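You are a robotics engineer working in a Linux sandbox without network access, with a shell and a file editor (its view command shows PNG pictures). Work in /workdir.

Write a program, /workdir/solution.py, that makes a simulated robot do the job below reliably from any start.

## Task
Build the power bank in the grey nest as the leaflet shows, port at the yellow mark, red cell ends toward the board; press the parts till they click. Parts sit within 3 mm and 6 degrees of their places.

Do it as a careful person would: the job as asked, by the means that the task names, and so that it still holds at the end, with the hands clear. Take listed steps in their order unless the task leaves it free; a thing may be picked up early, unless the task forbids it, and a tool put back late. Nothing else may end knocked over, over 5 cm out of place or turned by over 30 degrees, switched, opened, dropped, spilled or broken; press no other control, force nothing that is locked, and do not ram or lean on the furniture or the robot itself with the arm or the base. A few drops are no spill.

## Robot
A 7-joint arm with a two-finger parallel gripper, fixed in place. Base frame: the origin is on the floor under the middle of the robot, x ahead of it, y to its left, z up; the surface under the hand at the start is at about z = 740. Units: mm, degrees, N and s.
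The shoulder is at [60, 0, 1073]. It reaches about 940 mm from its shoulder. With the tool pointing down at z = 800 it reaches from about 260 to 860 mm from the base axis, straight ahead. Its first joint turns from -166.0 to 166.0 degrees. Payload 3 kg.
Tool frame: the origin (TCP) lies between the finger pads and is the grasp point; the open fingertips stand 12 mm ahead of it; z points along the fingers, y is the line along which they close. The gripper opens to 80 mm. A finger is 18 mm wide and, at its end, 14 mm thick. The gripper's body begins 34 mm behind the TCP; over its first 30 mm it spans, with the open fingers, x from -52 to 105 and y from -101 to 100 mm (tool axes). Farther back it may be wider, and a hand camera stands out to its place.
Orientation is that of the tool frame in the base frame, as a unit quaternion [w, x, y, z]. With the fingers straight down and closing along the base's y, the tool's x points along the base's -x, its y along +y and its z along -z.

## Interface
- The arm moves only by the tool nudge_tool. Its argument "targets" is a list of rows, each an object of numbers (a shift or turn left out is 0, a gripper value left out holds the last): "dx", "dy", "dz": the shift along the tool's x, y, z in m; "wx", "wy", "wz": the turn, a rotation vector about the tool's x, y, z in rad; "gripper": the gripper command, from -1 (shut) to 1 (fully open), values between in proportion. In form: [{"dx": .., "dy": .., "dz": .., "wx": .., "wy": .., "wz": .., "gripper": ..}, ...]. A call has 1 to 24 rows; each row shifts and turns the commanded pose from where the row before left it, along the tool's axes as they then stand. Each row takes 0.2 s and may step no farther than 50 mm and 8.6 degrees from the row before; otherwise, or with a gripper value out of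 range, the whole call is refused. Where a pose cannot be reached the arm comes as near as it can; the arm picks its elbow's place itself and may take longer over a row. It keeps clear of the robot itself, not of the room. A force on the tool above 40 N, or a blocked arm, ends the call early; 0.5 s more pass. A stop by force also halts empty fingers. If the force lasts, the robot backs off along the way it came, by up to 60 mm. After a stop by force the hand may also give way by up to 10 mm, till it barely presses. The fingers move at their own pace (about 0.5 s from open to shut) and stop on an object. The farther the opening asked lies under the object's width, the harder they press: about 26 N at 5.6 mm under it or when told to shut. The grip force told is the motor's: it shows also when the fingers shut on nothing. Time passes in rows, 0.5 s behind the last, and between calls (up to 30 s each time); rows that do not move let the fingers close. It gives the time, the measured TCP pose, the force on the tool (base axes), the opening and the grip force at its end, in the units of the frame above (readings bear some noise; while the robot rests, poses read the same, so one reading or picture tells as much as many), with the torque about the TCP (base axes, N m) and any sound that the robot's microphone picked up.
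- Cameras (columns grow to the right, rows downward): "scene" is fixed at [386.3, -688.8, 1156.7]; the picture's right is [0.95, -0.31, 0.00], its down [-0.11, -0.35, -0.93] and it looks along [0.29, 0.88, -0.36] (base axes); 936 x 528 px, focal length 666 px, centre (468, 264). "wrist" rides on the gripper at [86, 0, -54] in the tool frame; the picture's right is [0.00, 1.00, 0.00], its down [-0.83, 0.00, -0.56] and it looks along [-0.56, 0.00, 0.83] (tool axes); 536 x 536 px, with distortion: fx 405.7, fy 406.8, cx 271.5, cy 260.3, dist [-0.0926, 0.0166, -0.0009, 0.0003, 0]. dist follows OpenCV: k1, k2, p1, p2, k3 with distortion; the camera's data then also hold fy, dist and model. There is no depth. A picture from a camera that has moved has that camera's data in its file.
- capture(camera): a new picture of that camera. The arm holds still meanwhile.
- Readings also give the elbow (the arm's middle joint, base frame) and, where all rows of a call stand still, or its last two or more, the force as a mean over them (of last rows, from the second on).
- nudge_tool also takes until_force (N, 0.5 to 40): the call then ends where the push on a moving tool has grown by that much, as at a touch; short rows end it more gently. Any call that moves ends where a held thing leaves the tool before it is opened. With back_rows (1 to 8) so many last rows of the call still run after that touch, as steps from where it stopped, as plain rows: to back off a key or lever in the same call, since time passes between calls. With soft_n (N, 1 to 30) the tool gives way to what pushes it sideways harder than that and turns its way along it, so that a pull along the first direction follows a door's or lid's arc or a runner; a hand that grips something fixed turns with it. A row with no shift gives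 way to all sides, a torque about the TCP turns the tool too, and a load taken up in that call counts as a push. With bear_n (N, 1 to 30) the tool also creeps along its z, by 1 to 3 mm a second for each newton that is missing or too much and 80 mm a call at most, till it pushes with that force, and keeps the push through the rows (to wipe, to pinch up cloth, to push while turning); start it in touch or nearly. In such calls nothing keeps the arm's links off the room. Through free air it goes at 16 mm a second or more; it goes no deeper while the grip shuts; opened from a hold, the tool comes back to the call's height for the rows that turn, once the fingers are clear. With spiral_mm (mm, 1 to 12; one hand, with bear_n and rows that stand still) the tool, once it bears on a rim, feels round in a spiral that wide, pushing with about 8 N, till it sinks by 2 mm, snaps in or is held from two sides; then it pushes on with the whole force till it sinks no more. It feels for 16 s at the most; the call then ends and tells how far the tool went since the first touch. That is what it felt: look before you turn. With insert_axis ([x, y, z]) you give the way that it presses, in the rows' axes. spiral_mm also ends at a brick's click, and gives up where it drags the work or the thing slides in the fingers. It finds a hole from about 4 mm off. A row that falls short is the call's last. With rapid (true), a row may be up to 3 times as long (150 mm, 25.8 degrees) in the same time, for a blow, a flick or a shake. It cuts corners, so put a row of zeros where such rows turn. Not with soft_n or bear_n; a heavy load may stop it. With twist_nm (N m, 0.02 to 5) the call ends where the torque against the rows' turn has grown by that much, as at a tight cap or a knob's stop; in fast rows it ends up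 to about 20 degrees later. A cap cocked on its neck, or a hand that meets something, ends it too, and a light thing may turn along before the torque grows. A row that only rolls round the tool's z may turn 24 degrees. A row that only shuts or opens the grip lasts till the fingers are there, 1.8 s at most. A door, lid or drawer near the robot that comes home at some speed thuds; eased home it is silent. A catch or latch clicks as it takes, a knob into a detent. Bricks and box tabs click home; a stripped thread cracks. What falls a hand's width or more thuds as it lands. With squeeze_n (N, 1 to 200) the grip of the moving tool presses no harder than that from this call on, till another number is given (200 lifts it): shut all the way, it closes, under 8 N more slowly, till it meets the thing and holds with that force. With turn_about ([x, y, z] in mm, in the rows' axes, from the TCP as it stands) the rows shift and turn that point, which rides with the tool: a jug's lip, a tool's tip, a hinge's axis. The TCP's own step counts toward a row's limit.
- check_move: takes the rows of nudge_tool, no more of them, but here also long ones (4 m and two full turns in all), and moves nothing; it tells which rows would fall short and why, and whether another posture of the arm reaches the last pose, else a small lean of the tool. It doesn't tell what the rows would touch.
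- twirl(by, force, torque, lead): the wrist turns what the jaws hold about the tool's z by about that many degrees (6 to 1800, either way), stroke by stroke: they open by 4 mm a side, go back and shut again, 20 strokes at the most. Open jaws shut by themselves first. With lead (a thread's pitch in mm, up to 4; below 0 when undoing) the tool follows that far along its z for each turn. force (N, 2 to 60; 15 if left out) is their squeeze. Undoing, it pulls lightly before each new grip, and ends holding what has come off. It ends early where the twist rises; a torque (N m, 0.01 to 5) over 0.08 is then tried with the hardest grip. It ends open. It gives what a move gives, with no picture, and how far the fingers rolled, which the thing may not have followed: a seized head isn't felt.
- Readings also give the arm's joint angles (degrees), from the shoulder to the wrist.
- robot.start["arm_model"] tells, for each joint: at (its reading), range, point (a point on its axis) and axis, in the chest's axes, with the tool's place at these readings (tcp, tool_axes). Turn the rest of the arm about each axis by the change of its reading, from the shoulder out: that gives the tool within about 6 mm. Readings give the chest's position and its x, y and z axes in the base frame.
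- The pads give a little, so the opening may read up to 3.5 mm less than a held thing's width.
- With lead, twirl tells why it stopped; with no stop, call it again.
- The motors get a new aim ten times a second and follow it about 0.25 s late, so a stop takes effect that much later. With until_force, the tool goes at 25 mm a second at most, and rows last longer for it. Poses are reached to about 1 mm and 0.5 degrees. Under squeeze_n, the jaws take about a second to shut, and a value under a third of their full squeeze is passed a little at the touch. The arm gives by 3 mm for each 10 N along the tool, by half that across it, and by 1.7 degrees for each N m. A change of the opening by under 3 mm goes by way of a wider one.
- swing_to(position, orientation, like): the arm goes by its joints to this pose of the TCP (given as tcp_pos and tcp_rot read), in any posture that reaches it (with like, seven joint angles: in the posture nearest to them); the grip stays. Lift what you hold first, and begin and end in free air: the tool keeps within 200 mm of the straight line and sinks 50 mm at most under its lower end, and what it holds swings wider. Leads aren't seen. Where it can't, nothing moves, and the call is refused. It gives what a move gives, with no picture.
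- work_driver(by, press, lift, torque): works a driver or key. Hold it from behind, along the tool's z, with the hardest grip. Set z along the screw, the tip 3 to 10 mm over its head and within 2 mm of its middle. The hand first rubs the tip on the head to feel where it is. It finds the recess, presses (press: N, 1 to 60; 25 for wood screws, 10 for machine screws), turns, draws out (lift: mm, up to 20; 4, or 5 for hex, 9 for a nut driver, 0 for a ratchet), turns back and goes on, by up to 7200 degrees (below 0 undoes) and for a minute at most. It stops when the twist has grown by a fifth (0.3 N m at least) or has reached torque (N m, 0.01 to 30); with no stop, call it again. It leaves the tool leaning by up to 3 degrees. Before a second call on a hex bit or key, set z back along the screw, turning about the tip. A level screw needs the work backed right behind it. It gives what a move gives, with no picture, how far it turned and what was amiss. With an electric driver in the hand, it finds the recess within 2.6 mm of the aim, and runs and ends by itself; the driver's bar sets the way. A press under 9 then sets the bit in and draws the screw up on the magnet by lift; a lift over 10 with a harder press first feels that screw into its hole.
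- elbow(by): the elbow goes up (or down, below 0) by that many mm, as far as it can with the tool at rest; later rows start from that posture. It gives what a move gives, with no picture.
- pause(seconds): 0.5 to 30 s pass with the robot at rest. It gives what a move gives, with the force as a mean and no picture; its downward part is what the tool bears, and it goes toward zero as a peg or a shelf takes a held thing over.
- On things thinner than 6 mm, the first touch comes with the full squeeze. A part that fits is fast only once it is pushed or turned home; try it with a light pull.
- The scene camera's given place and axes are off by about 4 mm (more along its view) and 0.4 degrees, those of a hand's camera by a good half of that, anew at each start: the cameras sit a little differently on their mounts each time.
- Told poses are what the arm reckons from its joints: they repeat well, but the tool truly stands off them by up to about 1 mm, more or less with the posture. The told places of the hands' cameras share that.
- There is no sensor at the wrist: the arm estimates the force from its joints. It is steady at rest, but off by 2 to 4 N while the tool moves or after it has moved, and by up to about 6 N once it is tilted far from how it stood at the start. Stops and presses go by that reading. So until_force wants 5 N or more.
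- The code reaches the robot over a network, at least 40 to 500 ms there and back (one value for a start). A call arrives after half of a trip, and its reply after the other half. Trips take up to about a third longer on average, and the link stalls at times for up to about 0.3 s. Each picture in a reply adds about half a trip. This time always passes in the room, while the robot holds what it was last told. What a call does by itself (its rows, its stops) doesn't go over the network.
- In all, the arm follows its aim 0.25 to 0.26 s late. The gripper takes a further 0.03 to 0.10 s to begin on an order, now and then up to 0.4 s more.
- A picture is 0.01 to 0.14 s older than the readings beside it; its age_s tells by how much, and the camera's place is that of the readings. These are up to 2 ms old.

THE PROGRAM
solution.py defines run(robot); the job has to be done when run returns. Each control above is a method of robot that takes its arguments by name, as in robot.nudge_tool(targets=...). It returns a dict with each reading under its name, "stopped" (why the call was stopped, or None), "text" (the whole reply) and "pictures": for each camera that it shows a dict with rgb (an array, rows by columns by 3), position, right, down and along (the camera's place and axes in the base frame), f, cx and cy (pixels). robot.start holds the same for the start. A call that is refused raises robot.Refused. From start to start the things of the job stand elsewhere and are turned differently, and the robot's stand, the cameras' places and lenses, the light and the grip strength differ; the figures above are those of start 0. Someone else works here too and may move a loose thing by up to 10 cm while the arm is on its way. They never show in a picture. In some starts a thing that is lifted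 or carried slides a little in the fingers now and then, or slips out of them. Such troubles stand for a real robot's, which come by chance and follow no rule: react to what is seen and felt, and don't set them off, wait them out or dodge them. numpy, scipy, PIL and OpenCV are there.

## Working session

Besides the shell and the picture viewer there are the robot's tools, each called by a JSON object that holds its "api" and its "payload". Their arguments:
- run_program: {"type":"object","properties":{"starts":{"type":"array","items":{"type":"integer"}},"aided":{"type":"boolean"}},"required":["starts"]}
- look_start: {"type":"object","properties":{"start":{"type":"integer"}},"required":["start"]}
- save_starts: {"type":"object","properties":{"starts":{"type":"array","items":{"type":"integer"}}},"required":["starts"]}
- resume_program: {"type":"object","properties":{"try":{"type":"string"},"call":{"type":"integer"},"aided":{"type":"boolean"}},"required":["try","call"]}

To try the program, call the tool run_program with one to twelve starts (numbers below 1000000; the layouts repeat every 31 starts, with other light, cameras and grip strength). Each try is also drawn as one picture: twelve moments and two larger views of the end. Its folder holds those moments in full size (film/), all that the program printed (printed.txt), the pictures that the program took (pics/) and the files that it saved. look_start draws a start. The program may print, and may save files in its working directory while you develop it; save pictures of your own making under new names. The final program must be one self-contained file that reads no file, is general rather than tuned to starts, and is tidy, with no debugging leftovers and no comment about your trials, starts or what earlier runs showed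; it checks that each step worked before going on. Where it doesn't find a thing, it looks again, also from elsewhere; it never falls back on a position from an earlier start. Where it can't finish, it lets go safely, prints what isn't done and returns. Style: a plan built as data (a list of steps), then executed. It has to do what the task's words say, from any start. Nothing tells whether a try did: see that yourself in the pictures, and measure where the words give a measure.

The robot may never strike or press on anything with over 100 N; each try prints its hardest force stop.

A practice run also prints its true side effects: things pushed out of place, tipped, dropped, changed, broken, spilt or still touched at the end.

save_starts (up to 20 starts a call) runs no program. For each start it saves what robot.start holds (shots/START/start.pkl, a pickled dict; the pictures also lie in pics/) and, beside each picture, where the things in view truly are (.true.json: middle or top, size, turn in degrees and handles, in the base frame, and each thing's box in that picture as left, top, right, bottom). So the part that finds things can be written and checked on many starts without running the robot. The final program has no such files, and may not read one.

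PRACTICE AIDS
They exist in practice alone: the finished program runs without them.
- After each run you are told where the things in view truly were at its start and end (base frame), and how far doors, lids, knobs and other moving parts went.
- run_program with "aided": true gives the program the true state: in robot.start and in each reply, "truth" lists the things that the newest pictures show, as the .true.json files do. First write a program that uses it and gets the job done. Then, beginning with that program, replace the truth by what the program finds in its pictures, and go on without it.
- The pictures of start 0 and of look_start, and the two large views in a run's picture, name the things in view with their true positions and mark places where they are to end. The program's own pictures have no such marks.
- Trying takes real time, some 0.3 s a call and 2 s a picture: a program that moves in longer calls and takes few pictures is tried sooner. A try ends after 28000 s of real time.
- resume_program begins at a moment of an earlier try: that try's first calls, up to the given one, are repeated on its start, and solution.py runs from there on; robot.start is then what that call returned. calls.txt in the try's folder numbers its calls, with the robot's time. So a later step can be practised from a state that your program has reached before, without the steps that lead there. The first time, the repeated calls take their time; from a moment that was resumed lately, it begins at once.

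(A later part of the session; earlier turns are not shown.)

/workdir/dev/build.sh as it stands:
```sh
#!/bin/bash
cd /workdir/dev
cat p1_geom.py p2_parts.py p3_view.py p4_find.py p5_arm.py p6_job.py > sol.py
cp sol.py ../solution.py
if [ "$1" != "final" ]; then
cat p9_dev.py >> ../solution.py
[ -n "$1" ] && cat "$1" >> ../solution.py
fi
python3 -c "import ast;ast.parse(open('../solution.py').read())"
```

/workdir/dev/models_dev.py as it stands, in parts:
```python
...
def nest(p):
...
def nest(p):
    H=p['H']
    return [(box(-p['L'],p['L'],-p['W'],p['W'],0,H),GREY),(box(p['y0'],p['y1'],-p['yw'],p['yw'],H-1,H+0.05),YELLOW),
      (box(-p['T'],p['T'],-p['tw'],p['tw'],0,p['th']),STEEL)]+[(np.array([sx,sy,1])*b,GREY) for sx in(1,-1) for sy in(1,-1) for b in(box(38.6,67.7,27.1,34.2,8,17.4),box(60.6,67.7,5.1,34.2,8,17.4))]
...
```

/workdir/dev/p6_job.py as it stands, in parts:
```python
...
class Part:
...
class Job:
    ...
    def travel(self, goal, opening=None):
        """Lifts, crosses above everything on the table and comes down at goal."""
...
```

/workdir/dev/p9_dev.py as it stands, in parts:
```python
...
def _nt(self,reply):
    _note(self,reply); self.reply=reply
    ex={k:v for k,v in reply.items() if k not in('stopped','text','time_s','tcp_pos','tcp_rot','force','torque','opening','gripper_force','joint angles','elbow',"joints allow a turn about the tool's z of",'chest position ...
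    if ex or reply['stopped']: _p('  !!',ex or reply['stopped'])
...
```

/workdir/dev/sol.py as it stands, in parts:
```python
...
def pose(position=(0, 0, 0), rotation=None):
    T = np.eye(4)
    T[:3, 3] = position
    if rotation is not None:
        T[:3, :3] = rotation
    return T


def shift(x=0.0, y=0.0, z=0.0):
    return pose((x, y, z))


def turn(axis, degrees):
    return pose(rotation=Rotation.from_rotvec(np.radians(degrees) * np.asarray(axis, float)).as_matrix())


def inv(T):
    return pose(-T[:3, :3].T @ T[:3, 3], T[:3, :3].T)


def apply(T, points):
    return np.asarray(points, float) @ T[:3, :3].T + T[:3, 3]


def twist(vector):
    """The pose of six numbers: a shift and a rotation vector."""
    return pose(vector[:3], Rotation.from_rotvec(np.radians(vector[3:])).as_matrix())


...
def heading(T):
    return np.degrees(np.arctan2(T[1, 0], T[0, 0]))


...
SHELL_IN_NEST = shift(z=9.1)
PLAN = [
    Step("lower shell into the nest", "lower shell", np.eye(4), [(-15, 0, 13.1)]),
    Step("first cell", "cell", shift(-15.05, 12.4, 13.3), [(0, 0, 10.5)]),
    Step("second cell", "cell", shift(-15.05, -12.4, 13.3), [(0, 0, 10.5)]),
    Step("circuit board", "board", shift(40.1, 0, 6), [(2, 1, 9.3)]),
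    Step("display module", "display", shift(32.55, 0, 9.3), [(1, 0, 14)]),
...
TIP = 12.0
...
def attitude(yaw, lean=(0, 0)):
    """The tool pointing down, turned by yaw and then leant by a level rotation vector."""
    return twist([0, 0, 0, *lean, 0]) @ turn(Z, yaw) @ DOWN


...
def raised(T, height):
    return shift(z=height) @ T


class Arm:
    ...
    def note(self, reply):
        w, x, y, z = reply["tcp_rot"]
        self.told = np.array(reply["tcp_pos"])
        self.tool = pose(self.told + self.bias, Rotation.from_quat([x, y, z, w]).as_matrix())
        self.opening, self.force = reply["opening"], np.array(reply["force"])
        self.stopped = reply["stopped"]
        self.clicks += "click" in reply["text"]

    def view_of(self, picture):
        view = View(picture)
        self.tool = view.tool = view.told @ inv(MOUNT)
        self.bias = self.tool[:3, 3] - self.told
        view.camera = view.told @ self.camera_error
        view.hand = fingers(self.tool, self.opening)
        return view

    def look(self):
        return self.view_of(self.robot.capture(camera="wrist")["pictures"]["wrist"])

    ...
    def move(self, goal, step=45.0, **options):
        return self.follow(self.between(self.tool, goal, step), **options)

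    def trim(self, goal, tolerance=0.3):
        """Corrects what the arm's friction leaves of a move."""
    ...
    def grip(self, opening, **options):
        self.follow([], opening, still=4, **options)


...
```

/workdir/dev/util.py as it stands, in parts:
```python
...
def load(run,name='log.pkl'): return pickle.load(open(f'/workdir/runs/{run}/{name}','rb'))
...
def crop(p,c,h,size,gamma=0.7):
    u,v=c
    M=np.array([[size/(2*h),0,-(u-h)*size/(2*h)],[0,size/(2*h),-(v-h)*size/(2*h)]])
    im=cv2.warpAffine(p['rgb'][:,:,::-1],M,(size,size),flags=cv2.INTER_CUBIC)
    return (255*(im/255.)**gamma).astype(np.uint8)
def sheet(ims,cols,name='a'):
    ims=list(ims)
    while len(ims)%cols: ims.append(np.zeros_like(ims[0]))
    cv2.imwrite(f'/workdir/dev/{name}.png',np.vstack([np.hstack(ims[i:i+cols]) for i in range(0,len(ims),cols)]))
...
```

View /workdir/dev/a.png

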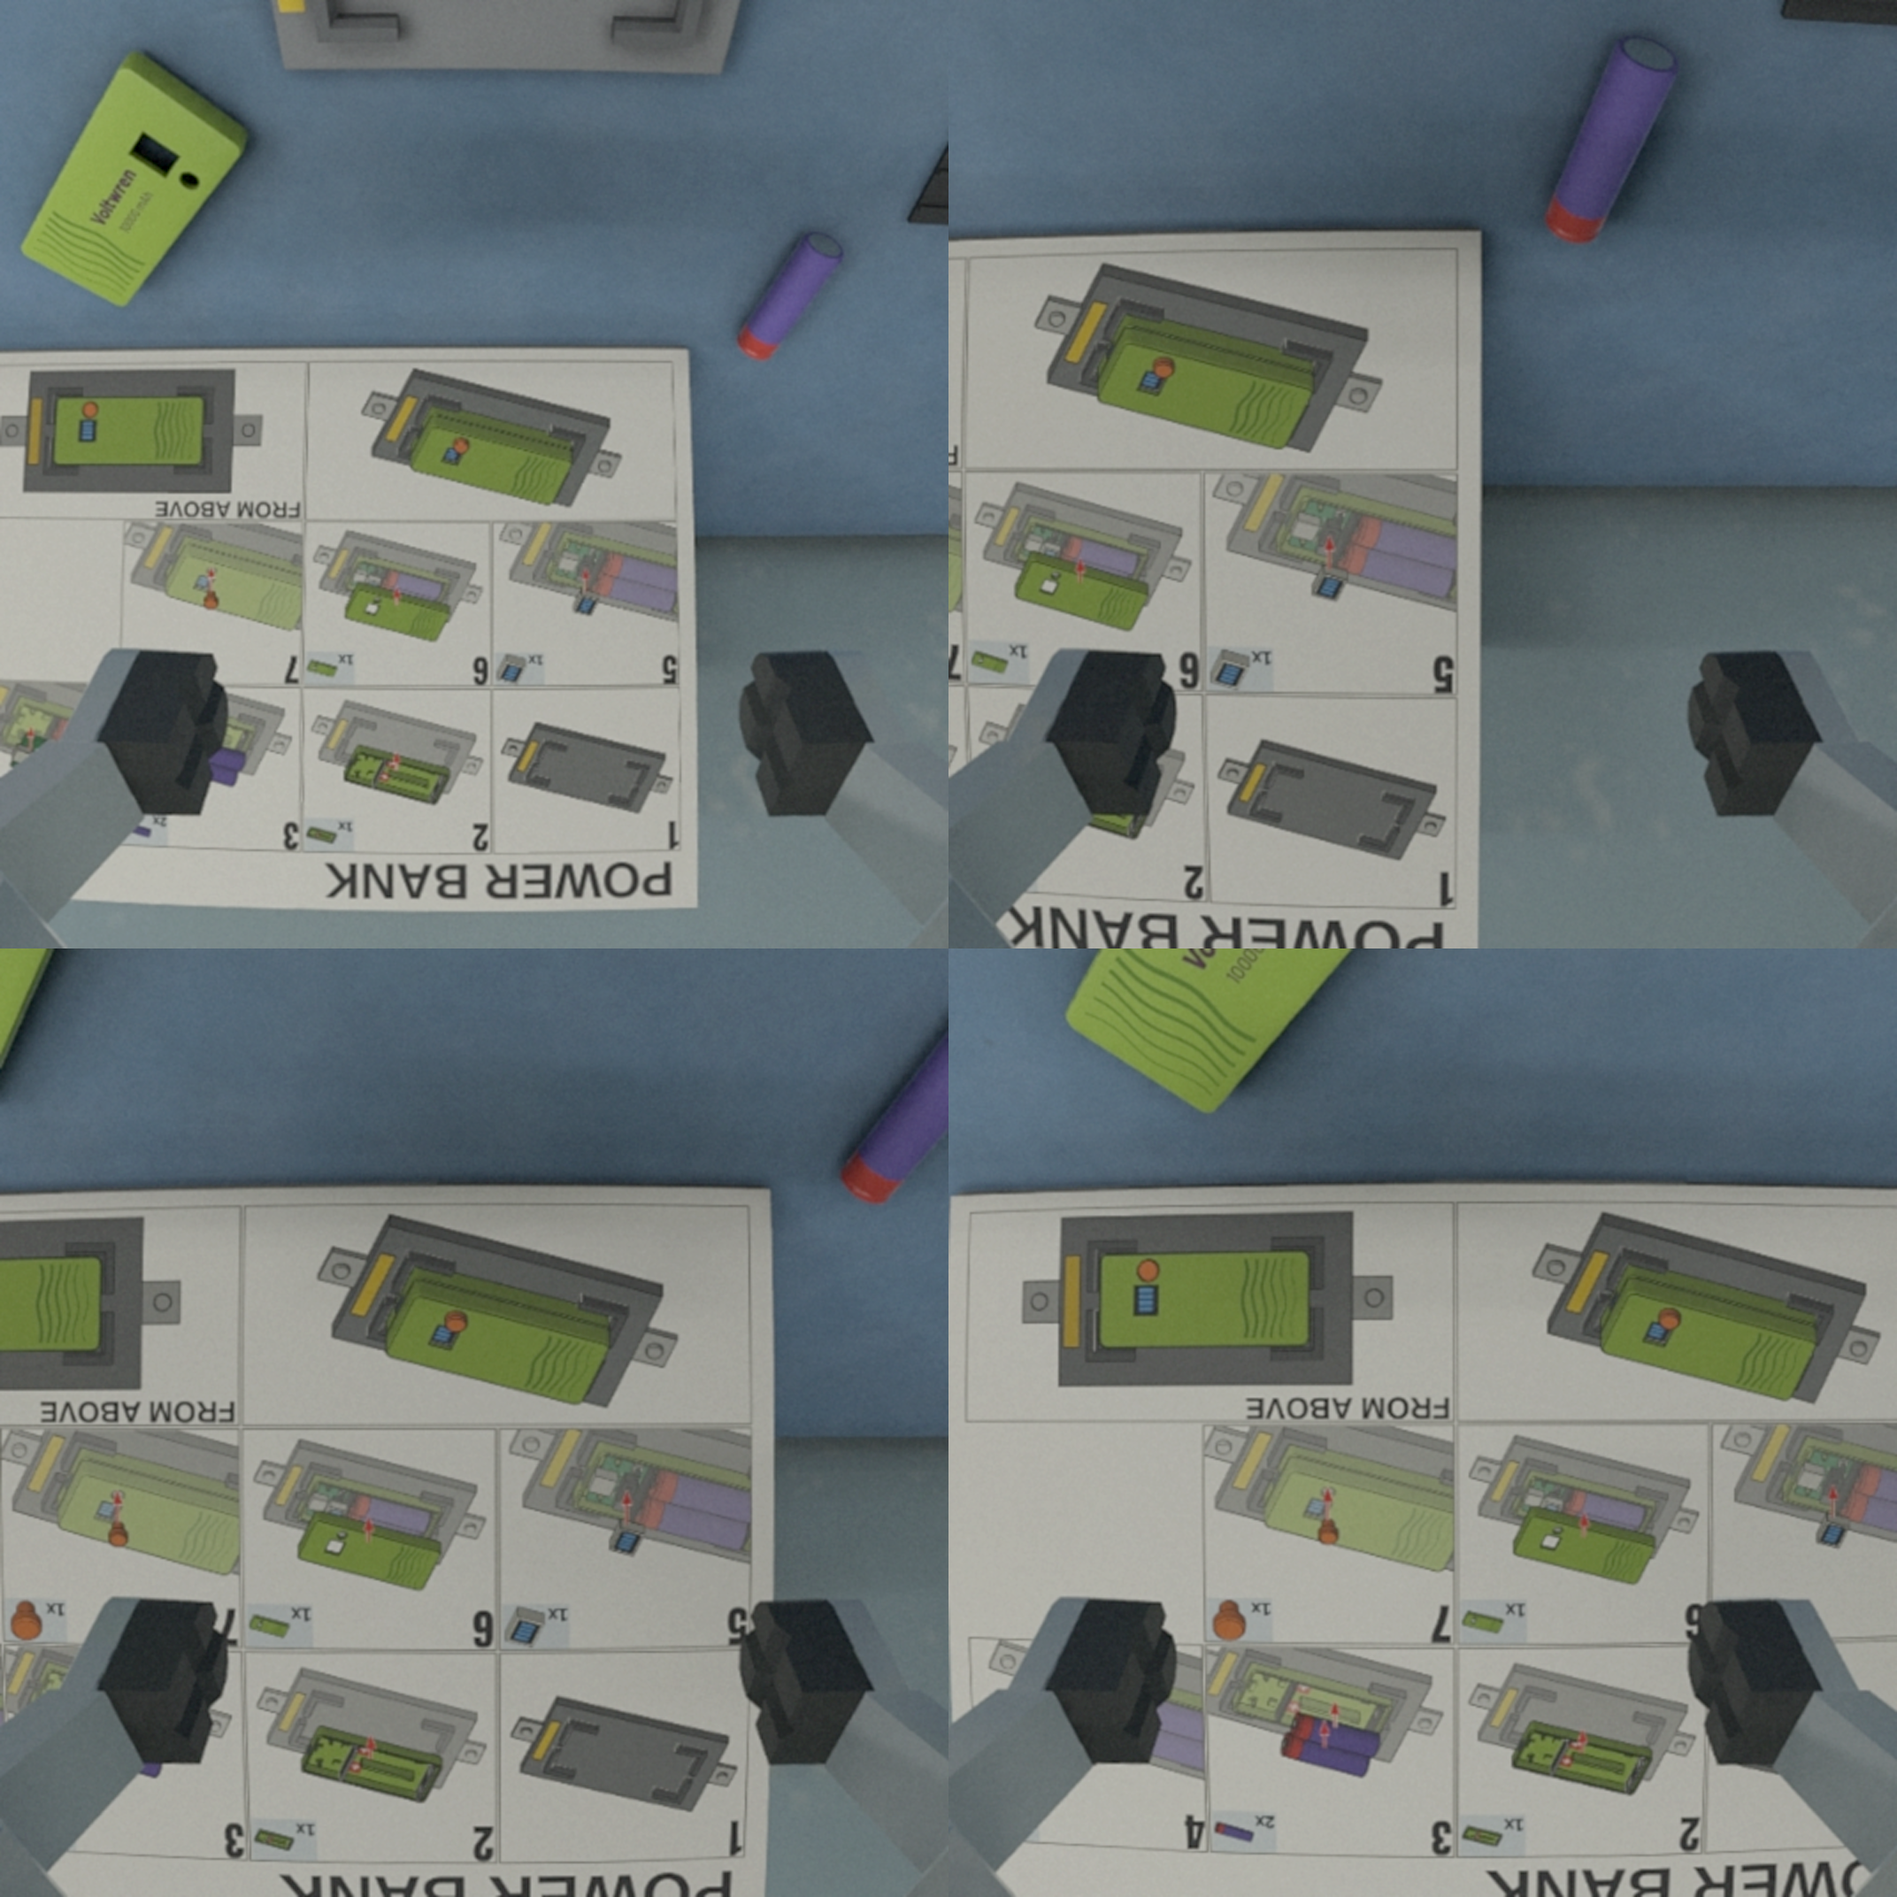

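```bash
cd /workdir; grep -nE " (28[5-9]|30[3-6]|39[5-9]|40[0-1])\.[0-9] s" runs/009_start1/calls.txt; grep -E " (53[6-9]|54[0-2])\.[0-9] s" runs/009_start18/calls.txt; grep CAL runs/009_start18/printed.txt; head -c 900 shots/1/pics/*wrist.true.json 2>/dev/null || ls shots/1 shots/1/pics
```

```text
174:174 287.1 s nudge_tool
175:175 287.2 s capture
176:176 288.7 s nudge_tool
183:183 303.2 s nudge_tool
184:184 305.0 s nudge_tool
185:185 305.1 s capture
244:244 396.2 s nudge_tool
245:245 398.4 s nudge_tool
246:246 400.3 s nudge_tool
247:247 400.4 s capture
287 536.9 s nudge_tool
288 539.4 s nudge_tool
289 541.4 s nudge_tool
290 541.8 s capture
CAL [730.19, 89.59, 741.37] yaw -89.95 tilt 0.1 [ 1.81 -0.99 -7.43 -0.09 -0.09 -0.13] 0.8
{"time_s": 0.0, "things": [{"name": "lower shell", "centre": [512.0, 296.0, 749.0], "size": [120.0, 53.0, 18.0], "yaw": -59.0, "tilt": 0, "foot_top_z": [740.0, 758.0], "box": [349, 168, 476, 263]}, {"name": "circuit board", "centre": [578.0, 23.0, 746.0], "size": [31.0, 44.0, 12.0], "yaw": -138.0, "tilt": 0, "foot_top_z": [740.0, 752.0], "box": [139, 249, 182, 285]}, {"name": "battery cell", "centre": [763.0, 316.0, 750.0], "size": [70.0, 21.0, 21.0], "yaw": 67.0, "tilt": 0, "foot_top_z": [740.0, 761.0], "box": [365, 367, 416, 395]}, {"name": "battery cell", "centre": [800.0, 186.0, 750.0], "size": [70.0, 21.0, 21.0], "yaw": 106.0, "tilt": 0, "foot_top_z": [740.0, 761.0], "box": [271, 387, 321, 410]}, {"name": "display module", "centre": [755.0, 50.0, 747.0], "size": [16.0, 20.0, 14.0], "yaw": -131.0, "tilt": 0, "foot_top_z": [740.0, 754.0], "box": [188, 368, 207, 385]}, {"name": "upper 
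```

```bash
cd /workdir/dev; cat > exp_base.py <<'E'

def resumed(robot,nest,cam,n):
    job=Job.__new__(Job); arm=job.arm=Arm.__new__(Arm)
    arm.robot=robot; arm.shoulder=np.array([60,0,1073.]); arm.camera_error=twist(np.array(cam,float)); arm.bias=np.zeros(3); arm.clicks=0
    arm.note(robot.pause(seconds=0.5)); arm.look()
    job.nest=shift(*nest[:3])@turn(Z,nest[3]); job.base=job.nest@SHELL_IN_NEST; job.leaflet=None
    job.loose=[]; job.clutter=[]; job.held=job.in_hand=None
    job.fitted=[Part(s.kind,job.base@s.seat) for s in PLAN[:n]]
    return job
def truth(job,tag=''):
    r=job.arm.robot.capture(camera='wrist'); job.arm.view_of(r['pictures']['wrist'])
    print('TRUTH',tag,[(t['name'][:7],t.get('centre'),t.get('foot_top_z'),t.get('tilt')) for t in r.get('truth',[]) if 'leaf' not in t['name'] and 'rest' not in t['name'] and 'holder' not in t['name']],flush=True)
def poke(job,pt,force=38,depth=16,yaw=180):
    arm=job.arm
    top=pose(apply(job.base,pt))@attitude(heading(job.base)+yaw)@shift(z=-TIP)
    job.travel(raised(top,12),0); arm.move(raised(top,4),8); arm.trim(raised(top,4),0.6)
    arm.move(raised(top,-depth),1.0,until_force=force,still=2)
    print('POKE',pt,'tipz',round(apply(inv(job.base)@arm.tool,(0,0,TIP))[2],2),arm.force,arm.reply.get('heard'),flush=True)
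    if arm.reply.get('heard'): print(arm.reply['text'])
    arm.move(raised(top,14),8)
E
cat > exp1.py <<'E'
def run(robot):
    job=resumed(robot,[678.9,190,741.0,-90],[1.39,-1.35,-2.55,0.25,-0.1,-0.19],4); arm=job.arm
    truth(job,'start')
    for pt in [(48,0,15),(42,0,15),(32.5,0,15.3)]:
        poke(job,pt,yaw=90 if pt[0]<35 else 180)
    arm.grip(40); truth(job,'poked')
    g=pose(apply(job.base,(47.4,0,13.2)))@attitude(heading(job.base)+180)@shift(z=-TIP)
    job.travel(raised(g,10),18); arm.trim(raised(g,6),0.3); arm.move(g,2); arm.grip(0)
    arm.move(raised(g,4),1,until_force=10); truth(job,'pulled 4')
    arm.move(raised(g,10),1,until_force=10); truth(job,'pulled 10')
E
cat exp_base.py exp1.py > x.py; ./build.sh x.py
```

```text
(no output)
```

{"api": "resume_program", "payload": {"try": "009_start1", "call": 184, "aided": true}}

```text
start 1: the program ran to its end; ended at 367 s after 39 calls; force stops 1, the hardest at 41 N; side effects: bank board is still touched; picture: runs/010_start1/film.png
truly, at the start (base frame, mm): lower shell middle [512.0, 296.0, 749.0], turned -59.0 degrees; circuit board middle [578.0, 23.0, 746.0], turned -138.0 degrees; battery cell middle [763.0, 316.0, 750.0], turned 67.0 degrees; battery cell middle [800.0, 186.0, 750.0], turned 106.0 degrees; display module middle [755.0, 50.0, 747.0], turned -131.0 degrees; upper shell middle [734.0, -115.0, 749.0], turned -112.0 degrees; push button middle [795.0, 63.0, 747.0], turned 34.0 degrees
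truly, at the end (base frame, mm): lower shell middle [680.0, 189.0, 759.0], turned -90.0 degrees; circuit board middle [680.0, 149.0, 772.0], turned -90.0 degrees; battery cell middle [667.0, 205.0, 763.0], turned -91.0 degrees; battery cell middle [692.0, 205.0, 764.0], turned -89.0 degrees; display module middle [755.0, 50.0, 747.0], turned -131.0 degrees; upper shell middle [734.0, -115.0, 749.0], turned -112.0 degrees; push button middle [795.0, 63.0, 747.0], turned 34.0 degrees; small parts holder middle [640.0, -110.0, 744.0], turned -90.0 degrees; cell rest middle [755.0, 410.0, 743.0], turned -90.0 degrees; power bank leaflet middle [967.0, 164.0, 873.0], turned -86.0 degrees
  t351.8 travel n13 at [679.2, 143.0, 785.2] err [0.3, 0.4, -0.1, 0.3, 0.3, 0.2] F [0.4, 1.8, 1.2] op 18.1 gf 0.1  J [18.8, 39.8, -5.9, 106.1, 7.4, 34.6, -82.1]
  !! {'stops so far': '1, the hardest at 41 N'}
  t353.2 trim n1 at [678.5, 142.5, 780.7] err [-0.4, -0.1, -0.6, -0.2, -0.0, 0.2] F [0.5, 0.6, 2.3] op 18.1 gf 0.0 
  !! {'stops so far': '1, the hardest at 41 N'}
  t354.6 trim n1 at [678.6, 142.7, 781.9] err [-0.3, 0.1, 0.6, 0.1, -0.2, -0.1] F [0.7, 1.8, 2.7] op 18.1 gf 0.0 
  !! {'stops so far': '1, the hardest at 41 N'}
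  t356.1 trim n1 at [678.5, 142.2, 780.8] err [-0.4, -0.4, -0.5, 0.1, -0.2, -0.1] F [0.3, 1.8, 3.1] op 18.1 gf 0.2 
  !! {'stops so far': '1, the hardest at 41 N'}
  t357.5 trim n1 at [679.8, 143.1, 782.0] err [0.9, 0.5, 0.7, -0.2, 0.1, -0.1] F [0.4, 1.2, 2.9] op 18.1 gf 0.1 
  !! {'stops so far': '1, the hardest at 41 N'}
  t358.9 trim n1 at [678.7, 142.4, 781.1] err [-0.2, -0.2, -0.2, -0.2, 0.1, -0.1] F [0.9, 1.0, 2.6] op 18.1 gf 0.0 
  !! {'stops so far': '1, the hardest at 41 N'}
  t360.7 run n3 at [679.0, 142.9, 776.2] err [0.1, 0.3, 0.9, 0.5, 0.0, -0.1] F [0.4, 2.6, 3.7] op 18.1 gf 0.4 
  !! {'stops so far': '1, the hardest at 41 N'}
  t362.4 run n0 at [679.0, 142.8, 775.8] err [] F [1.0, -0.2, 3.7] op 12.9 gf 30.7 
  !! {'stops so far': '1, the hardest at 41 N'}
  t364.4 run n4 at [679.4, 142.2, 778.8] err [0.5, -0.4, -0.5, 0.0, 0.0, -0.2] F [-0.7, 1.3, 1.2] op 12.9 gf 30.8 {'until_force': 10}
  PIC 3 dbias [-0.26  0.12 -0.29]
TRUTH pulled 4 [('lower s', [680.0, 189.0, 759.0], [750.0, 768.0], 0), ('circuit', [680.0, 149.0, 765.0], [758.0, 771.0], 1), ('battery', [667.0, 205.0, 763.0], [750.0, 776.0], 16), ('battery', [692.0, 205.0, 763.0], [752.0, 775.0], 6), ('display', [755.0, 50.0, 747.0], [740.0, 754.0], 0), ('upper s', [734.0, -115.0, 749.0], [740.0, 758.0], 0), ('push bu', [795.0, 63.0, 747.0], [740.0, 754.0], 0)]
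  !! {'stops so far': '1, the hardest at 41 N'}
  t367.2 run n7 at [679.1, 142.4, 785.5] err [0.2, -0.2, 0.2, 0.0, 0.0, -0.2] F [1.3, 0.2, 1.7] op 12.9 gf 31.0 {'until_force': 10}
  PIC 4 dbias [ 0.01 -0.12  0.27]
TRUTH pulled 10 [('lower s', [680.0, 189.0, 759.0], [750.0, 768.0], 0), ('circuit', [680.0, 149.0, 772.0], [766.0, 779.0], 1), ('battery', [667.0, 205.0, 763.0], [750.0, 776.0], 16), ('battery', [692.0, 205.0, 764.0], [752.0, 775.0], 6), ('display', [755.0, 50.0, 747.0], [740.0, 754.0], 0), ('upper s', [734.0, -115.0, 749.0], [740.0, 758.0], 0), ('push bu', [795.0, 63.0, 747.0], [740.0, 754.0], 0)]
```

```bash
cd /workdir; grep -E "POKE|TRUTH|heard|stopped|poke n" runs/010_start1/printed.txt | cut -c1-330
```

```text
TRUTH start [('lower s', [680.0, 190.0, 759.0], [750.0, 768.0], 0), ('circuit', [680.0, 150.0, 762.0], [756.0, 768.0], 0), ('battery', [668.0, 205.0, 763.0], [751.0, 775.0], 9), ('battery', [693.0, 205.0, 763.0], [752.0, 775.0], 7), ('display', [755.0, 50.0, 747.0], [740.0, 754.0], 0), ('upper s', [734.0, -115.0, 749.0], [740.0,
  t309.8 poke n2 at [678.6, 142.3, 781.4] err [-0.3, 0.3, 0.3, 0.3, 0.0, -0.0] F [-0.8, 1.3, -0.5] op 0.0 gf 22.7 
  !! {'stopped in row 22': "the force on the tool changed by as much as was asked; the commanded pose now lies on the row's line, as far along as the tool got"}
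  t314.9 poke n21 at [680.2, 143.0, 777.9] err [1.3, 1.0, 16.8, 0.0, -0.2, 0.1] F [-3.3, 0.5, 6.3] op 0.0 gf 22.8 {'until_force': 38}
POKE (48, 0, 15) tipz 15.77 [-3.3  0.5  6.3] None
  t316.5 poke n2 at [679.1, 141.3, 790.1] err [0.2, -0.7, -1.0, 0.0, -0.2, 0.1] F [-0.9, 1.4, 0.9] op 0.0 gf 23.3 
  t320.4 poke n1 at [678.7, 148.4, 781.3] err [-0.2, 0.4, 0.2, 0.6, 0.1, -0.0] F [-0.5, -0.3, 2.7] op 0.0 gf 23.8 
  !! {'stopped in row 21': "the force on the tool changed by as much as was asked; the commanded pose now lies on the row's line, as far along as the tool got"}
  t328.0 poke n20 at [679.6, 148.9, 777.7] err [0.7, 0.9, 16.6, -0.2, -0.0, -0.0] F [-2.7, 0.2, 5.9] op 0.0 gf 22.4 {'until_force': 38}
POKE (42, 0, 15) tipz 15.57 [-2.7  0.2  5.9] None
  t329.7 poke n2 at [679.0, 148.0, 790.6] err [0.1, -0.0, -0.5, -0.2, -0.0, -0.0] F [0.3, 1.4, 0.4] op 0.0 gf 23.0 
  t335.8 poke n1 at [679.4, 158.1, 785.2] err [0.5, 0.6, 3.8, 0.3, 0.1, -0.0] F [-1.9, 2.0, 7.7] op 0.0 gf 23.4 
  !! {'stops so far': '1, the hardest at 41 N', 'stopped in row 2': 'the force on the tool passed its limit at 41 N (the readings are from after the stop); the commanded pose is now the measured one'}
  t343.9 poke n24 at [680.4, 161.1, 785.5] err [1.5, 3.6, 24.1, 0.6, -0.3, 0.1] F [-3.1, 7.1, 5.8] op 0.7 gf 2.8 {'until_force': 38}
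POKE (32.5, 0, 15.3) tipz 23.37 [-3.1  7.1  5.8] None
  t345.3 poke n1 at [678.9, 154.2, 789.2] err [-0.0, -3.3, -2.2, -0.5, 0.1, -0.5] F [0.4, 2.1, 0.8] op 0.0 gf 0.0 
TRUTH poked [('lower s', [680.0, 189.0, 759.0], [750.0, 768.0], 0), ('circuit', [681.0, 149.0, 762.0], [756.0, 768.0], 0), ('battery', [668.0, 205.0, 763.0], [750.0, 776.0], 16), ('battery', [693.0, 205.0, 763.0], [752.0, 775.0], 6), ('display', [755.0, 50.0, 747.0], [740.0, 754.0], 0), ('upper s', [734.0, -115.0, 749.0], [740.0
TRUTH pulled 4 [('lower s', [680.0, 189.0, 759.0], [750.0, 768.0], 0), ('circuit', [680.0, 149.0, 765.0], [758.0, 771.0], 1), ('battery', [667.0, 205.0, 763.0], [750.0, 776.0], 16), ('battery', [692.0, 205.0, 763.0], [752.0, 775.0], 6), ('display', [755.0, 50.0, 747.0], [740.0, 754.0], 0), ('upper s', [734.0, -115.0, 749.0], [74
TRUTH pulled 10 [('lower s', [680.0, 189.0, 759.0], [750.0, 768.0], 0), ('circuit', [680.0, 149.0, 772.0], [766.0, 779.0], 1), ('battery', [667.0, 205.0, 763.0], [750.0, 776.0], 16), ('battery', [692.0, 205.0, 764.0], [752.0, 775.0], 6), ('display', [755.0, 50.0, 747.0], [740.0, 754.0], 0), ('upper s', [734.0, -115.0, 749.0], [7
```

```bash
cd /workdir/dev; sed -i "s/'taken','mean force')/'taken','mean force','stops so far')/" p9_dev.py; cat > exp1.py <<'E'
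def run(robot):
    job=resumed(robot,[729.8,89.5,741.0,-90],[1.81,-0.99,-7.43,-0.09,-0.09,-0.13],6); arm=job.arm
    truth(job,'start')
    for pt in [(0,0,27.7),(48,0,27.7),(-48,0,27.7),(0,15,27.7),(0,-15,27.7)]:
        poke(job,pt,35,13)
        truth(job)
    arm.grip(70); truth(job,'poked')
    g=pose(apply(job.base,(0,0,17)))@attitude(heading(job.base)+180)@shift(z=-TIP)
    job.travel(raised(g,20),64);  arm.move(g,4); arm.grip(0)
    arm.move(raised(g,4),1,until_force=10); truth(job,'pulled 4')
    arm.move(raised(g,10),1,until_force=10); truth(job,'pulled 10')
E
cat exp_base.py exp1.py > x.py; ./build.sh x.py
```

```text
(no output)
```

{"api": "resume_program", "payload": {"try": "009_start18", "call": 289, "aided": true}}

```text
start 18: the program ran to its end; ended at 629 s after 47 calls; force stops 0; side effects: bank lid is still touched; picture: runs/011_start18/film.png
truly, at the start (base frame, mm): lower shell middle [590.0, 22.0, 749.0], turned -22.0 degrees; circuit board middle [674.0, -99.0, 746.0], turned 109.0 degrees; battery cell middle [642.0, 228.0, 750.0], turned 20.0 degrees; battery cell middle [839.0, 219.0, 750.0], turned 70.0 degrees; display module middle [795.0, -26.0, 747.0], turned -127.0 degrees; upper shell middle [486.0, -155.0, 749.0], turned -137.0 degrees; push button middle [761.0, -278.0, 747.0], turned 61.0 degrees
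truly, at the end (base frame, mm): lower shell middle [729.0, 88.0, 769.0], turned -91.0 degrees; battery cell middle [741.0, 103.0, 773.0], turned -91.0 degrees; battery cell middle [717.0, 104.0, 773.0], turned -90.0 degrees; display module middle [729.0, 56.0, 776.0], turned -90.0 degrees; upper shell middle [729.0, 89.0, 780.0], turned -90.0 degrees; push button middle [761.0, -278.0, 747.0], turned 61.0 degrees; cell rest middle [805.0, 310.0, 743.0], turned -90.0 degrees; power bank leaflet middle [1015.0, -1.0, 873.0], turned -88.0 degrees; small parts holder middle [690.0, -210.0, 744.0], turned -90.0 degrees
0, 768.0], 0), ('circuit', [730.0, 50.0, 762.0], [756.0, 768.0], 0), ('battery', [743.0, 105.0, 763.0], [752.0, 775.0], 8), ('battery', [718.0, 105.0, 763.0], [752.0, 775.0], 7), ('display', [730.0, 57.0, 766.0], [759.0, 773.0], 0), ('upper s', [731.0, 90.0, 770.0], [761.0, 779.0], 0), ('push bu', [761.0, -278.0, 747.0], [740.0, 754.0], 0)]
  t614.4 run n0 at [715.2, 89.7, 792.0] err [] F [-0.2, 0.8, 2.3] op 70.4 gf 0.1 
  PIC 7 dbias [ 0.4  -0.14  0.03]
TRUTH poked [('lower s', [731.0, 90.0, 759.0], [750.0, 768.0], 0), ('circuit', [730.0, 50.0, 762.0], [756.0, 768.0], 0), ('battery', [743.0, 105.0, 763.0], [752.0, 775.0], 8), ('battery', [718.0, 105.0, 763.0], [752.0, 775.0], 7), ('display', [731.0, 57.0, 766.0], [759.0, 774.0], 0), ('upper s', [731.0, 90.0, 770.0], [761.0, 779.0], 0), ('push bu', [761.0, -278.0, 747.0], [740.0, 754.0], 0)]
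  t616.0 travel n1 at [714.8, 89.6, 793.2] err [-0.8, 0.1, -3.9, -0.1, -0.1, -0.0] F [-0.4, 0.2, 1.1] op 70.4 gf 0.1  J [15.6, 42.4, -8.4, 99.9, 9.3, 38.6, -87.7]
  t617.9 travel n2 at [728.8, 88.8, 799.4] err [-1.0, -0.7, 0.3, 0.0, 0.0, 0.2] F [-1.7, 2.0, 2.2] op 64.5 gf 0.0  J [15.1, 43.6, -8.3, 96.6, 8.9, 40.5, -87.9]
  t620.6 run n6 at [730.5, 90.0, 778.8] err [0.7, 0.5, -0.3, 0.0, 0.0, 0.2] F [-0.1, 0.9, 2.8] op 64.5 gf 0.1 
  t622.5 run n0 at [730.5, 89.9, 778.9] err [] F [0.0, 0.8, 2.6] op 52.4 gf 21.4 
  t624.9 run n5 at [730.0, 89.6, 782.6] err [0.2, 0.1, -0.5, 0.1, -0.1, -0.1] F [1.0, 3.0, -1.2] op 52.4 gf 21.0 {'until_force': 10}
  PIC 8 dbias [0.21 0.23 0.04]
TRUTH pulled 4 [('lower s', [730.0, 89.0, 763.0], [754.0, 772.0], 0), ('circuit', [730.0, 50.0, 766.0], [760.0, 772.0], 0), ('battery', [742.0, 104.0, 767.0], [755.0, 779.0], 7), ('battery', [717.0, 105.0, 767.0], [755.0, 779.0], 8), ('display', [730.0, 57.0, 770.0], [763.0, 777.0], 0), ('upper s', [730.0, 90.0, 774.0], [765.0, 783.0], 0), ('push bu', [761.0, -278.0, 747.0], [740.0, 754.0], 0)]
  t628.4 run n7 at [729.6, 88.8, 788.4] err [-0.2, -0.7, -0.7, -0.0, 0.2, -0.3] F [0.6, -0.4, 0.1] op 52.4 gf 21.6 {'until_force': 10}
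  PIC 9 dbias [-0.52 -0.05 -0.13]
TRUTH pulled 10 [('lower s', [729.0, 88.0, 769.0], [759.0, 778.0], 0), ('circuit', [729.0, 49.0, 772.0], [766.0, 778.0], 0), ('battery', [741.0, 103.0, 773.0], [761.0, 785.0], 8), ('battery', [717.0, 104.0, 773.0], [761.0, 785.0], 8), ('display', [729.0, 56.0, 776.0], [769.0, 783.0], 0), ('upper s', [729.0, 89.0, 780.0], [771.0, 789.0], 0), ('push bu', [761.0, -278.0, 747.0], [740.0, 754.0], 0)]
```

```bash
cd /workdir; grep -E "POKE|TRUTH|heard|stopped|poke n" runs/011_start18/printed.txt | cut -c1-430
```

```text
TRUTH start [('lower s', [731.0, 90.0, 759.0], [750.0, 768.0], 0), ('circuit', [730.0, 50.0, 762.0], [756.0, 768.0], 0), ('battery', [743.0, 105.0, 763.0], [752.0, 775.0], 8), ('battery', [718.0, 105.0, 763.0], [752.0, 775.0], 7), ('display', [730.0, 57.0, 766.0], [759.0, 773.0], 0), ('upper s', [731.0, 90.0, 770.0], [761.0, 779.0], 0), ('push bu', [761.0, -278.0, 747.0], [740.0, 754.0], 0)]
  t547.5 poke n1 at [730.0, 89.4, 794.3] err [0.2, -0.1, 0.5, -0.4, 0.1, -0.3] F [-1.0, -0.7, 3.2] op 0.0 gf 16.2 
  t555.6 poke n17 at [730.5, 89.7, 791.3] err [0.7, 0.2, 14.5, 0.0, -0.2, -0.1] F [-14.1, 0.0, 29.7] op 0.0 gf 15.8 {'until_force': 35}
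POKE (0, 0, 27.7) tipz 29.15 [-14.1   0.   29.7] None
  t557.5 poke n2 at [730.3, 89.5, 791.7] err [0.5, -0.0, -12.1, 0.0, 0.0, -0.2] F [0.7, 2.2, 5.8] op 0.0 gf 16.2 
TRUTH  [('lower s', [731.0, 89.0, 759.0], [750.0, 768.0], 0), ('circuit', [730.0, 50.0, 762.0], [756.0, 768.0], 0), ('battery', [743.0, 104.0, 763.0], [752.0, 775.0], 8), ('battery', [718.0, 104.0, 763.0], [752.0, 775.0], 7), ('display', [730.0, 57.0, 766.0], [759.0, 773.0], 0), ('upper s', [731.0, 90.0, 770.0], [761.0, 779.0], 0), ('push bu', [761.0, -278.0, 747.0], [740.0, 754.0], 0)]
  t563.2 poke n2 at [730.3, 41.6, 794.4] err [0.5, 0.1, 0.6, -0.2, -0.2, 0.3] F [-0.5, -0.7, 2.7] op 0.0 gf 16.1 
  t568.0 poke n18 at [730.8, 41.6, 791.6] err [1.0, 0.1, 14.8, 0.3, -0.3, 0.1] F [-13.1, -1.2, 33.5] op 0.0 gf 15.7 {'until_force': 35}
POKE (48, 0, 27.7) tipz 29.45 [-13.1  -1.2  33.5] None
  t569.9 poke n2 at [730.4, 41.6, 791.9] err [0.6, 0.1, -11.9, -0.1, 0.2, -0.5] F [-1.8, -1.3, 10.0] op 0.0 gf 16.1 
TRUTH  [('lower s', [730.0, 89.0, 759.0], [750.0, 768.0], 0), ('circuit', [730.0, 50.0, 762.0], [756.0, 768.0], 0), ('battery', [743.0, 105.0, 763.0], [752.0, 775.0], 8), ('battery', [718.0, 105.0, 763.0], [752.0, 775.0], 7), ('display', [730.0, 57.0, 766.0], [759.0, 773.0], 0), ('upper s', [731.0, 90.0, 770.0], [761.0, 779.0], 0), ('push bu', [761.0, -278.0, 747.0], [740.0, 754.0], 0)]
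  t575.7 poke n2 at [730.3, 136.9, 794.4] err [0.5, -0.6, 0.6, 0.2, -0.2, 0.0] F [-1.3, 0.6, 2.5] op 0.0 gf 15.4 
  t585.4 poke n17 at [730.4, 138.3, 791.3] err [0.6, 0.8, 14.5, 0.4, -0.2, 0.0] F [-12.6, -1.7, 29.8] op 0.0 gf 15.8 {'until_force': 35}
POKE (-48, 0, 27.7) tipz 29.2 [-12.6  -1.7  29.8] None
  t587.3 poke n2 at [729.9, 138.0, 791.6] err [0.1, 0.5, -12.2, -0.2, 0.1, 0.2] F [-1.8, 2.3, 6.9] op 0.0 gf 15.8 
TRUTH  [('lower s', [730.0, 89.0, 759.0], [750.0, 768.0], 0), ('circuit', [730.0, 50.0, 762.0], [756.0, 768.0], 0), ('battery', [743.0, 104.0, 763.0], [752.0, 775.0], 8), ('battery', [718.0, 105.0, 763.0], [752.0, 775.0], 7), ('display', [730.0, 57.0, 766.0], [759.0, 773.0], 0), ('upper s', [730.0, 90.0, 770.0], [761.0, 779.0], 0), ('push bu', [761.0, -278.0, 747.0], [740.0, 754.0], 0)]
  t592.5 poke n1 at [744.6, 89.7, 793.9] err [-0.2, 0.2, 0.1, 0.1, 0.1, 0.2] F [-0.7, -0.1, 3.8] op 0.0 gf 15.6 
  t597.4 poke n18 at [744.9, 89.9, 791.5] err [0.1, 0.4, 14.7, 0.1, -0.2, -0.3] F [-13.2, -1.7, 31.1] op 0.0 gf 16.1 {'until_force': 35}
POKE (0, 15, 27.7) tipz 29.44 [-13.2  -1.7  31.1] None
  t599.3 poke n2 at [744.8, 89.9, 791.8] err [-0.0, 0.4, -12.0, 0.1, -0.1, -0.3] F [-3.7, 1.5, 10.7] op 0.0 gf 16.1 
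TRUTH  [('lower s', [731.0, 90.0, 759.0], [750.0, 768.0], 0), ('circuit', [730.0, 50.0, 762.0], [756.0, 768.0], 0), ('battery', [743.0, 105.0, 763.0], [752.0, 775.0], 8), ('battery', [718.0, 105.0, 763.0], [752.0, 775.0], 7), ('display', [730.0, 57.0, 766.0], [759.0, 773.0], 0), ('upper s', [731.0, 90.0, 770.0], [761.0, 779.0], 0), ('push bu', [761.0, -278.0, 747.0], [740.0, 754.0], 0)]
  t604.7 poke n2 at [714.6, 89.6, 794.7] err [-0.2, 0.1, 0.9, -0.1, 0.2, -0.1] F [0.0, 0.3, 3.4] op 0.0 gf 15.9 
  t609.6 poke n18 at [715.5, 89.8, 791.6] err [0.7, 0.3, 14.8, -0.2, -0.5, -0.1] F [-15.6, -1.6, 33.0] op 0.0 gf 15.4 {'until_force': 35}
POKE (0, -15, 27.7) tipz 29.47 [-15.6  -1.6  33. ] None
  t611.4 poke n2 at [715.6, 89.8, 791.9] err [0.8, 0.3, -11.9, 0.2, 0.1, -0.2] F [-1.2, -0.1, 9.7] op 0.0 gf 15.8 
TRUTH  [('lower s', [731.0, 89.0, 759.0], [750.0, 768.0], 0), ('circuit', [730.0, 50.0, 762.0], [756.0, 768.0], 0), ('battery', [743.0, 105.0, 763.0], [752.0, 775.0], 8), ('battery', [718.0, 105.0, 763.0], [752.0, 775.0], 7), ('display', [730.0, 57.0, 766.0], [759.0, 773.0], 0), ('upper s', [731.0, 90.0, 770.0], [761.0, 779.0], 0), ('push bu', [761.0, -278.0, 747.0], [740.0, 754.0], 0)]
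TRUTH poked [('lower s', [731.0, 90.0, 759.0], [750.0, 768.0], 0), ('circuit', [730.0, 50.0, 762.0], [756.0, 768.0], 0), ('battery', [743.0, 105.0, 763.0], [752.0, 775.0], 8), ('battery', [718.0, 105.0, 763.0], [752.0, 775.0], 7), ('display', [731.0, 57.0, 766.0], [759.0, 774.0], 0), ('upper s', [731.0, 90.0, 770.0], [761.0, 779.0], 0), ('push bu', [761.0, -278.0, 747.0], [740.0, 754.0], 0)]
TRUTH pulled 4 [('lower s', [730.0, 89.0, 763.0], [754.0, 772.0], 0), ('circuit', [730.0, 50.0, 766.0], [760.0, 772.0], 0), ('battery', [742.0, 104.0, 767.0], [755.0, 779.0], 7), ('battery', [717.0, 105.0, 767.0], [755.0, 779.0], 8), ('display', [730.0, 57.0, 770.0], [763.0, 777.0], 0), ('upper s', [730.0, 90.0, 774.0], [765.0, 783.0], 0), ('push bu', [761.0, -278.0, 747.0], [740.0, 754.0], 0)]
TRUTH pulled 10 [('lower s', [729.0, 88.0, 769.0], [759.0, 778.0], 0), ('circuit', [729.0, 49.0, 772.0], [766.0, 778.0], 0), ('battery', [741.0, 103.0, 773.0], [761.0, 785.0], 8), ('battery', [717.0, 104.0, 773.0], [761.0, 785.0], 8), ('display', [729.0, 56.0, 776.0], [769.0, 783.0], 0), ('upper s', [729.0, 89.0, 780.0], [771.0, 789.0], 0), ('push bu', [761.0, -278.0, 747.0], [740.0, 754.0], 0)]
```

```bash
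cd /workdir/dev; python3 - <<'E'
import json,glob,collections
S=collections.defaultdict(collections.Counter)
for s in range(31):
    for f in glob.glob(f'/workdir/shots/{s}/pics/*scene.true.json'):
        for t in json.load(open(f))['things']: S[t['name']][tuple(t['size'])]+=1
for k,v in S.items(): print(k,dict(v))
from util import *
ims=[]
for r,ns in (('009_start1',(70,71,72,80,81,82)),('009_start18',(81,82,83,91,92,93))):
    P,L=load(r,'dev.pkl')
    for n in ns:
        ims.append(crop(P[n][0],(268,240),190,440)); cv2.putText(ims[-1],f'{r} {n}',(5,15),0,.5,(255,255,255))
sheet(ims,3)
E
sed -n '/PICKED upper shell lean .0.2/,$p' ../runs/009_start18/printed.txt | grep -v ' trim ' | cut -c1-170 | head -40
```

```text
lower shell {(120.0, 53.0, 18.0): 31}
circuit board {(31.0, 44.0, 12.0): 31}
battery cell {(70.0, 21.0, 21.0): 62}
display module {(16.0, 20.0, 14.0): 31}
upper shell {(120.0, 53.0, 18.0): 31}
push button {(13.0, 13.0, 14.0): 31}
small parts holder {(84.0, 44.0, 9.0): 20}
cell rest {(50.0, 84.0, 7.0): 3}
PICKED upper shell lean [0.2 0.1] turn 66 stretch 450 fitting True
  t500.6 carry_out n4 at [581.8, -57.3, 779.2] err [0.3, 0.8, 0.5, 0.0, 0.0, 0.0] F [-0.2, -0.7, 1.2] op 52.4 gf 20.5 
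  PIC 79 dbias [ 0.08 -0.41 -0.13]
    fit check_hold upper shell q 0.85 d [-0.05  0.14 -0.16  0.3   0.03 -0.1 ] -> [581.68, -57.74, 760.22] yaw -120.52 tilt 0.1
  t502.6 travel n2 at [580.9, -58.3, 800.0] err [-1.0, -0.6, -0.6, -0.0, -0.0, -0.0] F [-0.4, 0.9, 2.1] op 52.4 gf 21.4  J [12.7, 26.0, -17.0, 131.1, 18.0, 25.1, -78.5]
  t505.4 travel n7 at [730.3, 89.9, 802.7] err [0.4, 0.2, -0.2, -0.3, -0.1, -0.2] F [-1.1, 0.4, 1.6] op 52.4 gf 21.3  J [16.4, 43.4, -9.7, 96.5, 9.9, 40.5, -87.4]
  PIC 80 dbias [0.31 0.09 0.01]
    fit check_hold upper shell q 0.83 d [ 0.03  0.    0.01 -0.05 -0.02 -0.01] -> [730.65, 89.73, 783.92] yaw -90.55 tilt 0.6
    fit measure_build whole q 0.58 d [-0.12  0.06 -0.87 -0.09 -0.44  0.36] -> [730.02, 89.6, 749.99] yaw -89.98 tilt 1.1
  t508.6 insert n3 at [729.9, 90.3, 789.4] err [0.3, 0.4, 0.2, -0.2, 0.0, 0.0] F [-1.6, 1.3, 3.1] op 52.4 gf 21.8 {'until_force': 8}
  PIC 81 dbias [-0.31  0.21 -0.15]
    fit check_hold upper shell q 0.83 d [-0.03 -0.01 -0.   -0.11  0.01  0.01] -> [729.77, 90.23, 770.37] yaw -90.03 tilt 0.9
    fit measure_build whole q 0.62 d [-0.16  0.15 -0.01  0.04  0.3   0.01] -> [729.82, 89.75, 749.98] yaw -89.97 tilt 0.8
  t521.8 insert n12 at [730.8, 89.7, 779.9] err [1.2, -0.2, 4.8, 0.1, 0.2, 0.2] F [-0.4, 0.6, 12.2] op 52.4 gf 20.8 {'until_force': 12}
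  PIC 82 dbias [-0.19 -0.11 -0.  ]
  t524.8 let_go n0 at [730.6, 89.5, 779.5] err [] F [0.7, 1.0, 3.7] op 58.3 gf 0.0 
  t527.0 let_go n4 at [729.8, 89.7, 799.5] err [-0.8, 0.2, -5.0, 0.0, -0.0, -0.0] F [-0.5, 1.2, 1.7] op 58.3 gf 0.0 
  t528.9 travel n2 at [729.0, 89.7, 820.1] err [-0.4, -0.0, 0.4, -0.4, -0.2, 0.1] F [-0.3, 1.3, 2.7] op 0.0 gf 15.4  J [16.0, 41.3, -9.3, 97.3, 8.5, 41.8, -87.4]
  PIC 83 dbias [ 0.03 -0.11 -0.1 ]
  t531.8 press n3 at [729.4, 90.2, 796.5] err [-0.1, 0.4, -0.2, 0.1, 0.1, -0.4] F [0.0, -0.2, 3.2] op 0.0 gf 15.5 {'until_force': 10}
  !! {'heard': 'snap'}
  t536.9 press n18 at [729.7, 90.3, 791.2] err [0.2, 0.5, 12.5, 0.2, -0.2, 0.1] F [-11.9, 0.0, 28.2] op 0.0 gf 15.8 {'until_force': 30.0}
  t539.4 press n5 at [729.3, 89.2, 812.0] err [-0.2, -0.6, -12.7, 0.2, 0.0, 0.1] F [-0.1, 1.0, 1.8] op 0.0 gf 15.7 
  t541.4 press n0 at [729.3, 89.2, 812.1] err [] F [-0.1, 1.3, 1.9] op 60.1 gf 0.1 
  PIC 84 dbias [0.27 0.14 0.04]
DONE upper shell clicks 0 cpu 13
  t545.7 travel n11 at [762.7, -279.1, 808.6] err [0.0, 0.1, -0.5, 0.1, 0.4, -0.1] F [-1.6, -0.7, 3.0] op 25.1 gf 0.0  J [-6.9, 59.7, -22.3, 68.3, 23.2, 56.6, -54.0]
  PIC 85 dbias [-0.02  0.05  0.16]
    fit measure button q 0.96 d [-0.39  1.21 -0.44  0.04 -0.48 -0.  ] -> [762.39, -278.0, 739.45] yaw 7.14 tilt 0.5
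  t549.0 pick n5 at [762.8, -278.5, 777.4] err [0.5, -0.5, 0.8, -0.3, 0.1, -0.1] F [-1.7, 1.0, 2.3] op 25.1 gf 0.0 {'until_force': 10}
  PIC 86 dbias [ 0.03  0.03 -0.14]
    fit measure button q 0.99 d [-0.62 -0.2   1.06  0.21 -0.62 -0.01] -> [761.84, -278.18, 740.51] yaw 7.13 tilt 1.1
  t560.0 pick n2 at [761.4, -278.3, 762.1] err [-0.2, -0.0, 0.4, -0.3, -0.0, 0.0] F [-0.9, 0.3, 3.1] op 25.1 gf 0.1 {'until_force': 10}
  PIC 87 dbias [-0.2  -0.17 -0.1 ]
    fit measure button q 0.98 d [ 0.01 -0.02  0.06  0.09 -0.72  0.01] -> [761.93, -278.19, 740.57] yaw 7.14 tilt 1.8
  t562.4 pick n0 at [761.2, -278.4, 762.1] err [] F [-1.5, 0.3, 3.0] op 11.5 gf 21.2 
PICKED button lean [-0.5 -0.1] turn 44 stretch 674 fitting True
  t564.6 carry_out n4 at [762.0, -278.4, 781.6] err [0.8, 0.0, -0.5, 0.0, -0.0, -0.1] F [-2.0, 1.2, 2.5] op 11.5 gf 21.3 
  PIC 88 dbias [-0.08 -0.08  0.24]
    fit check_hold button q 0.89 d [-0.45  0.24  0.42 -0.14 -0.94 -0.  ] -> [763.13, -277.93, 759.99] yaw 7.08 tilt 2.8
```

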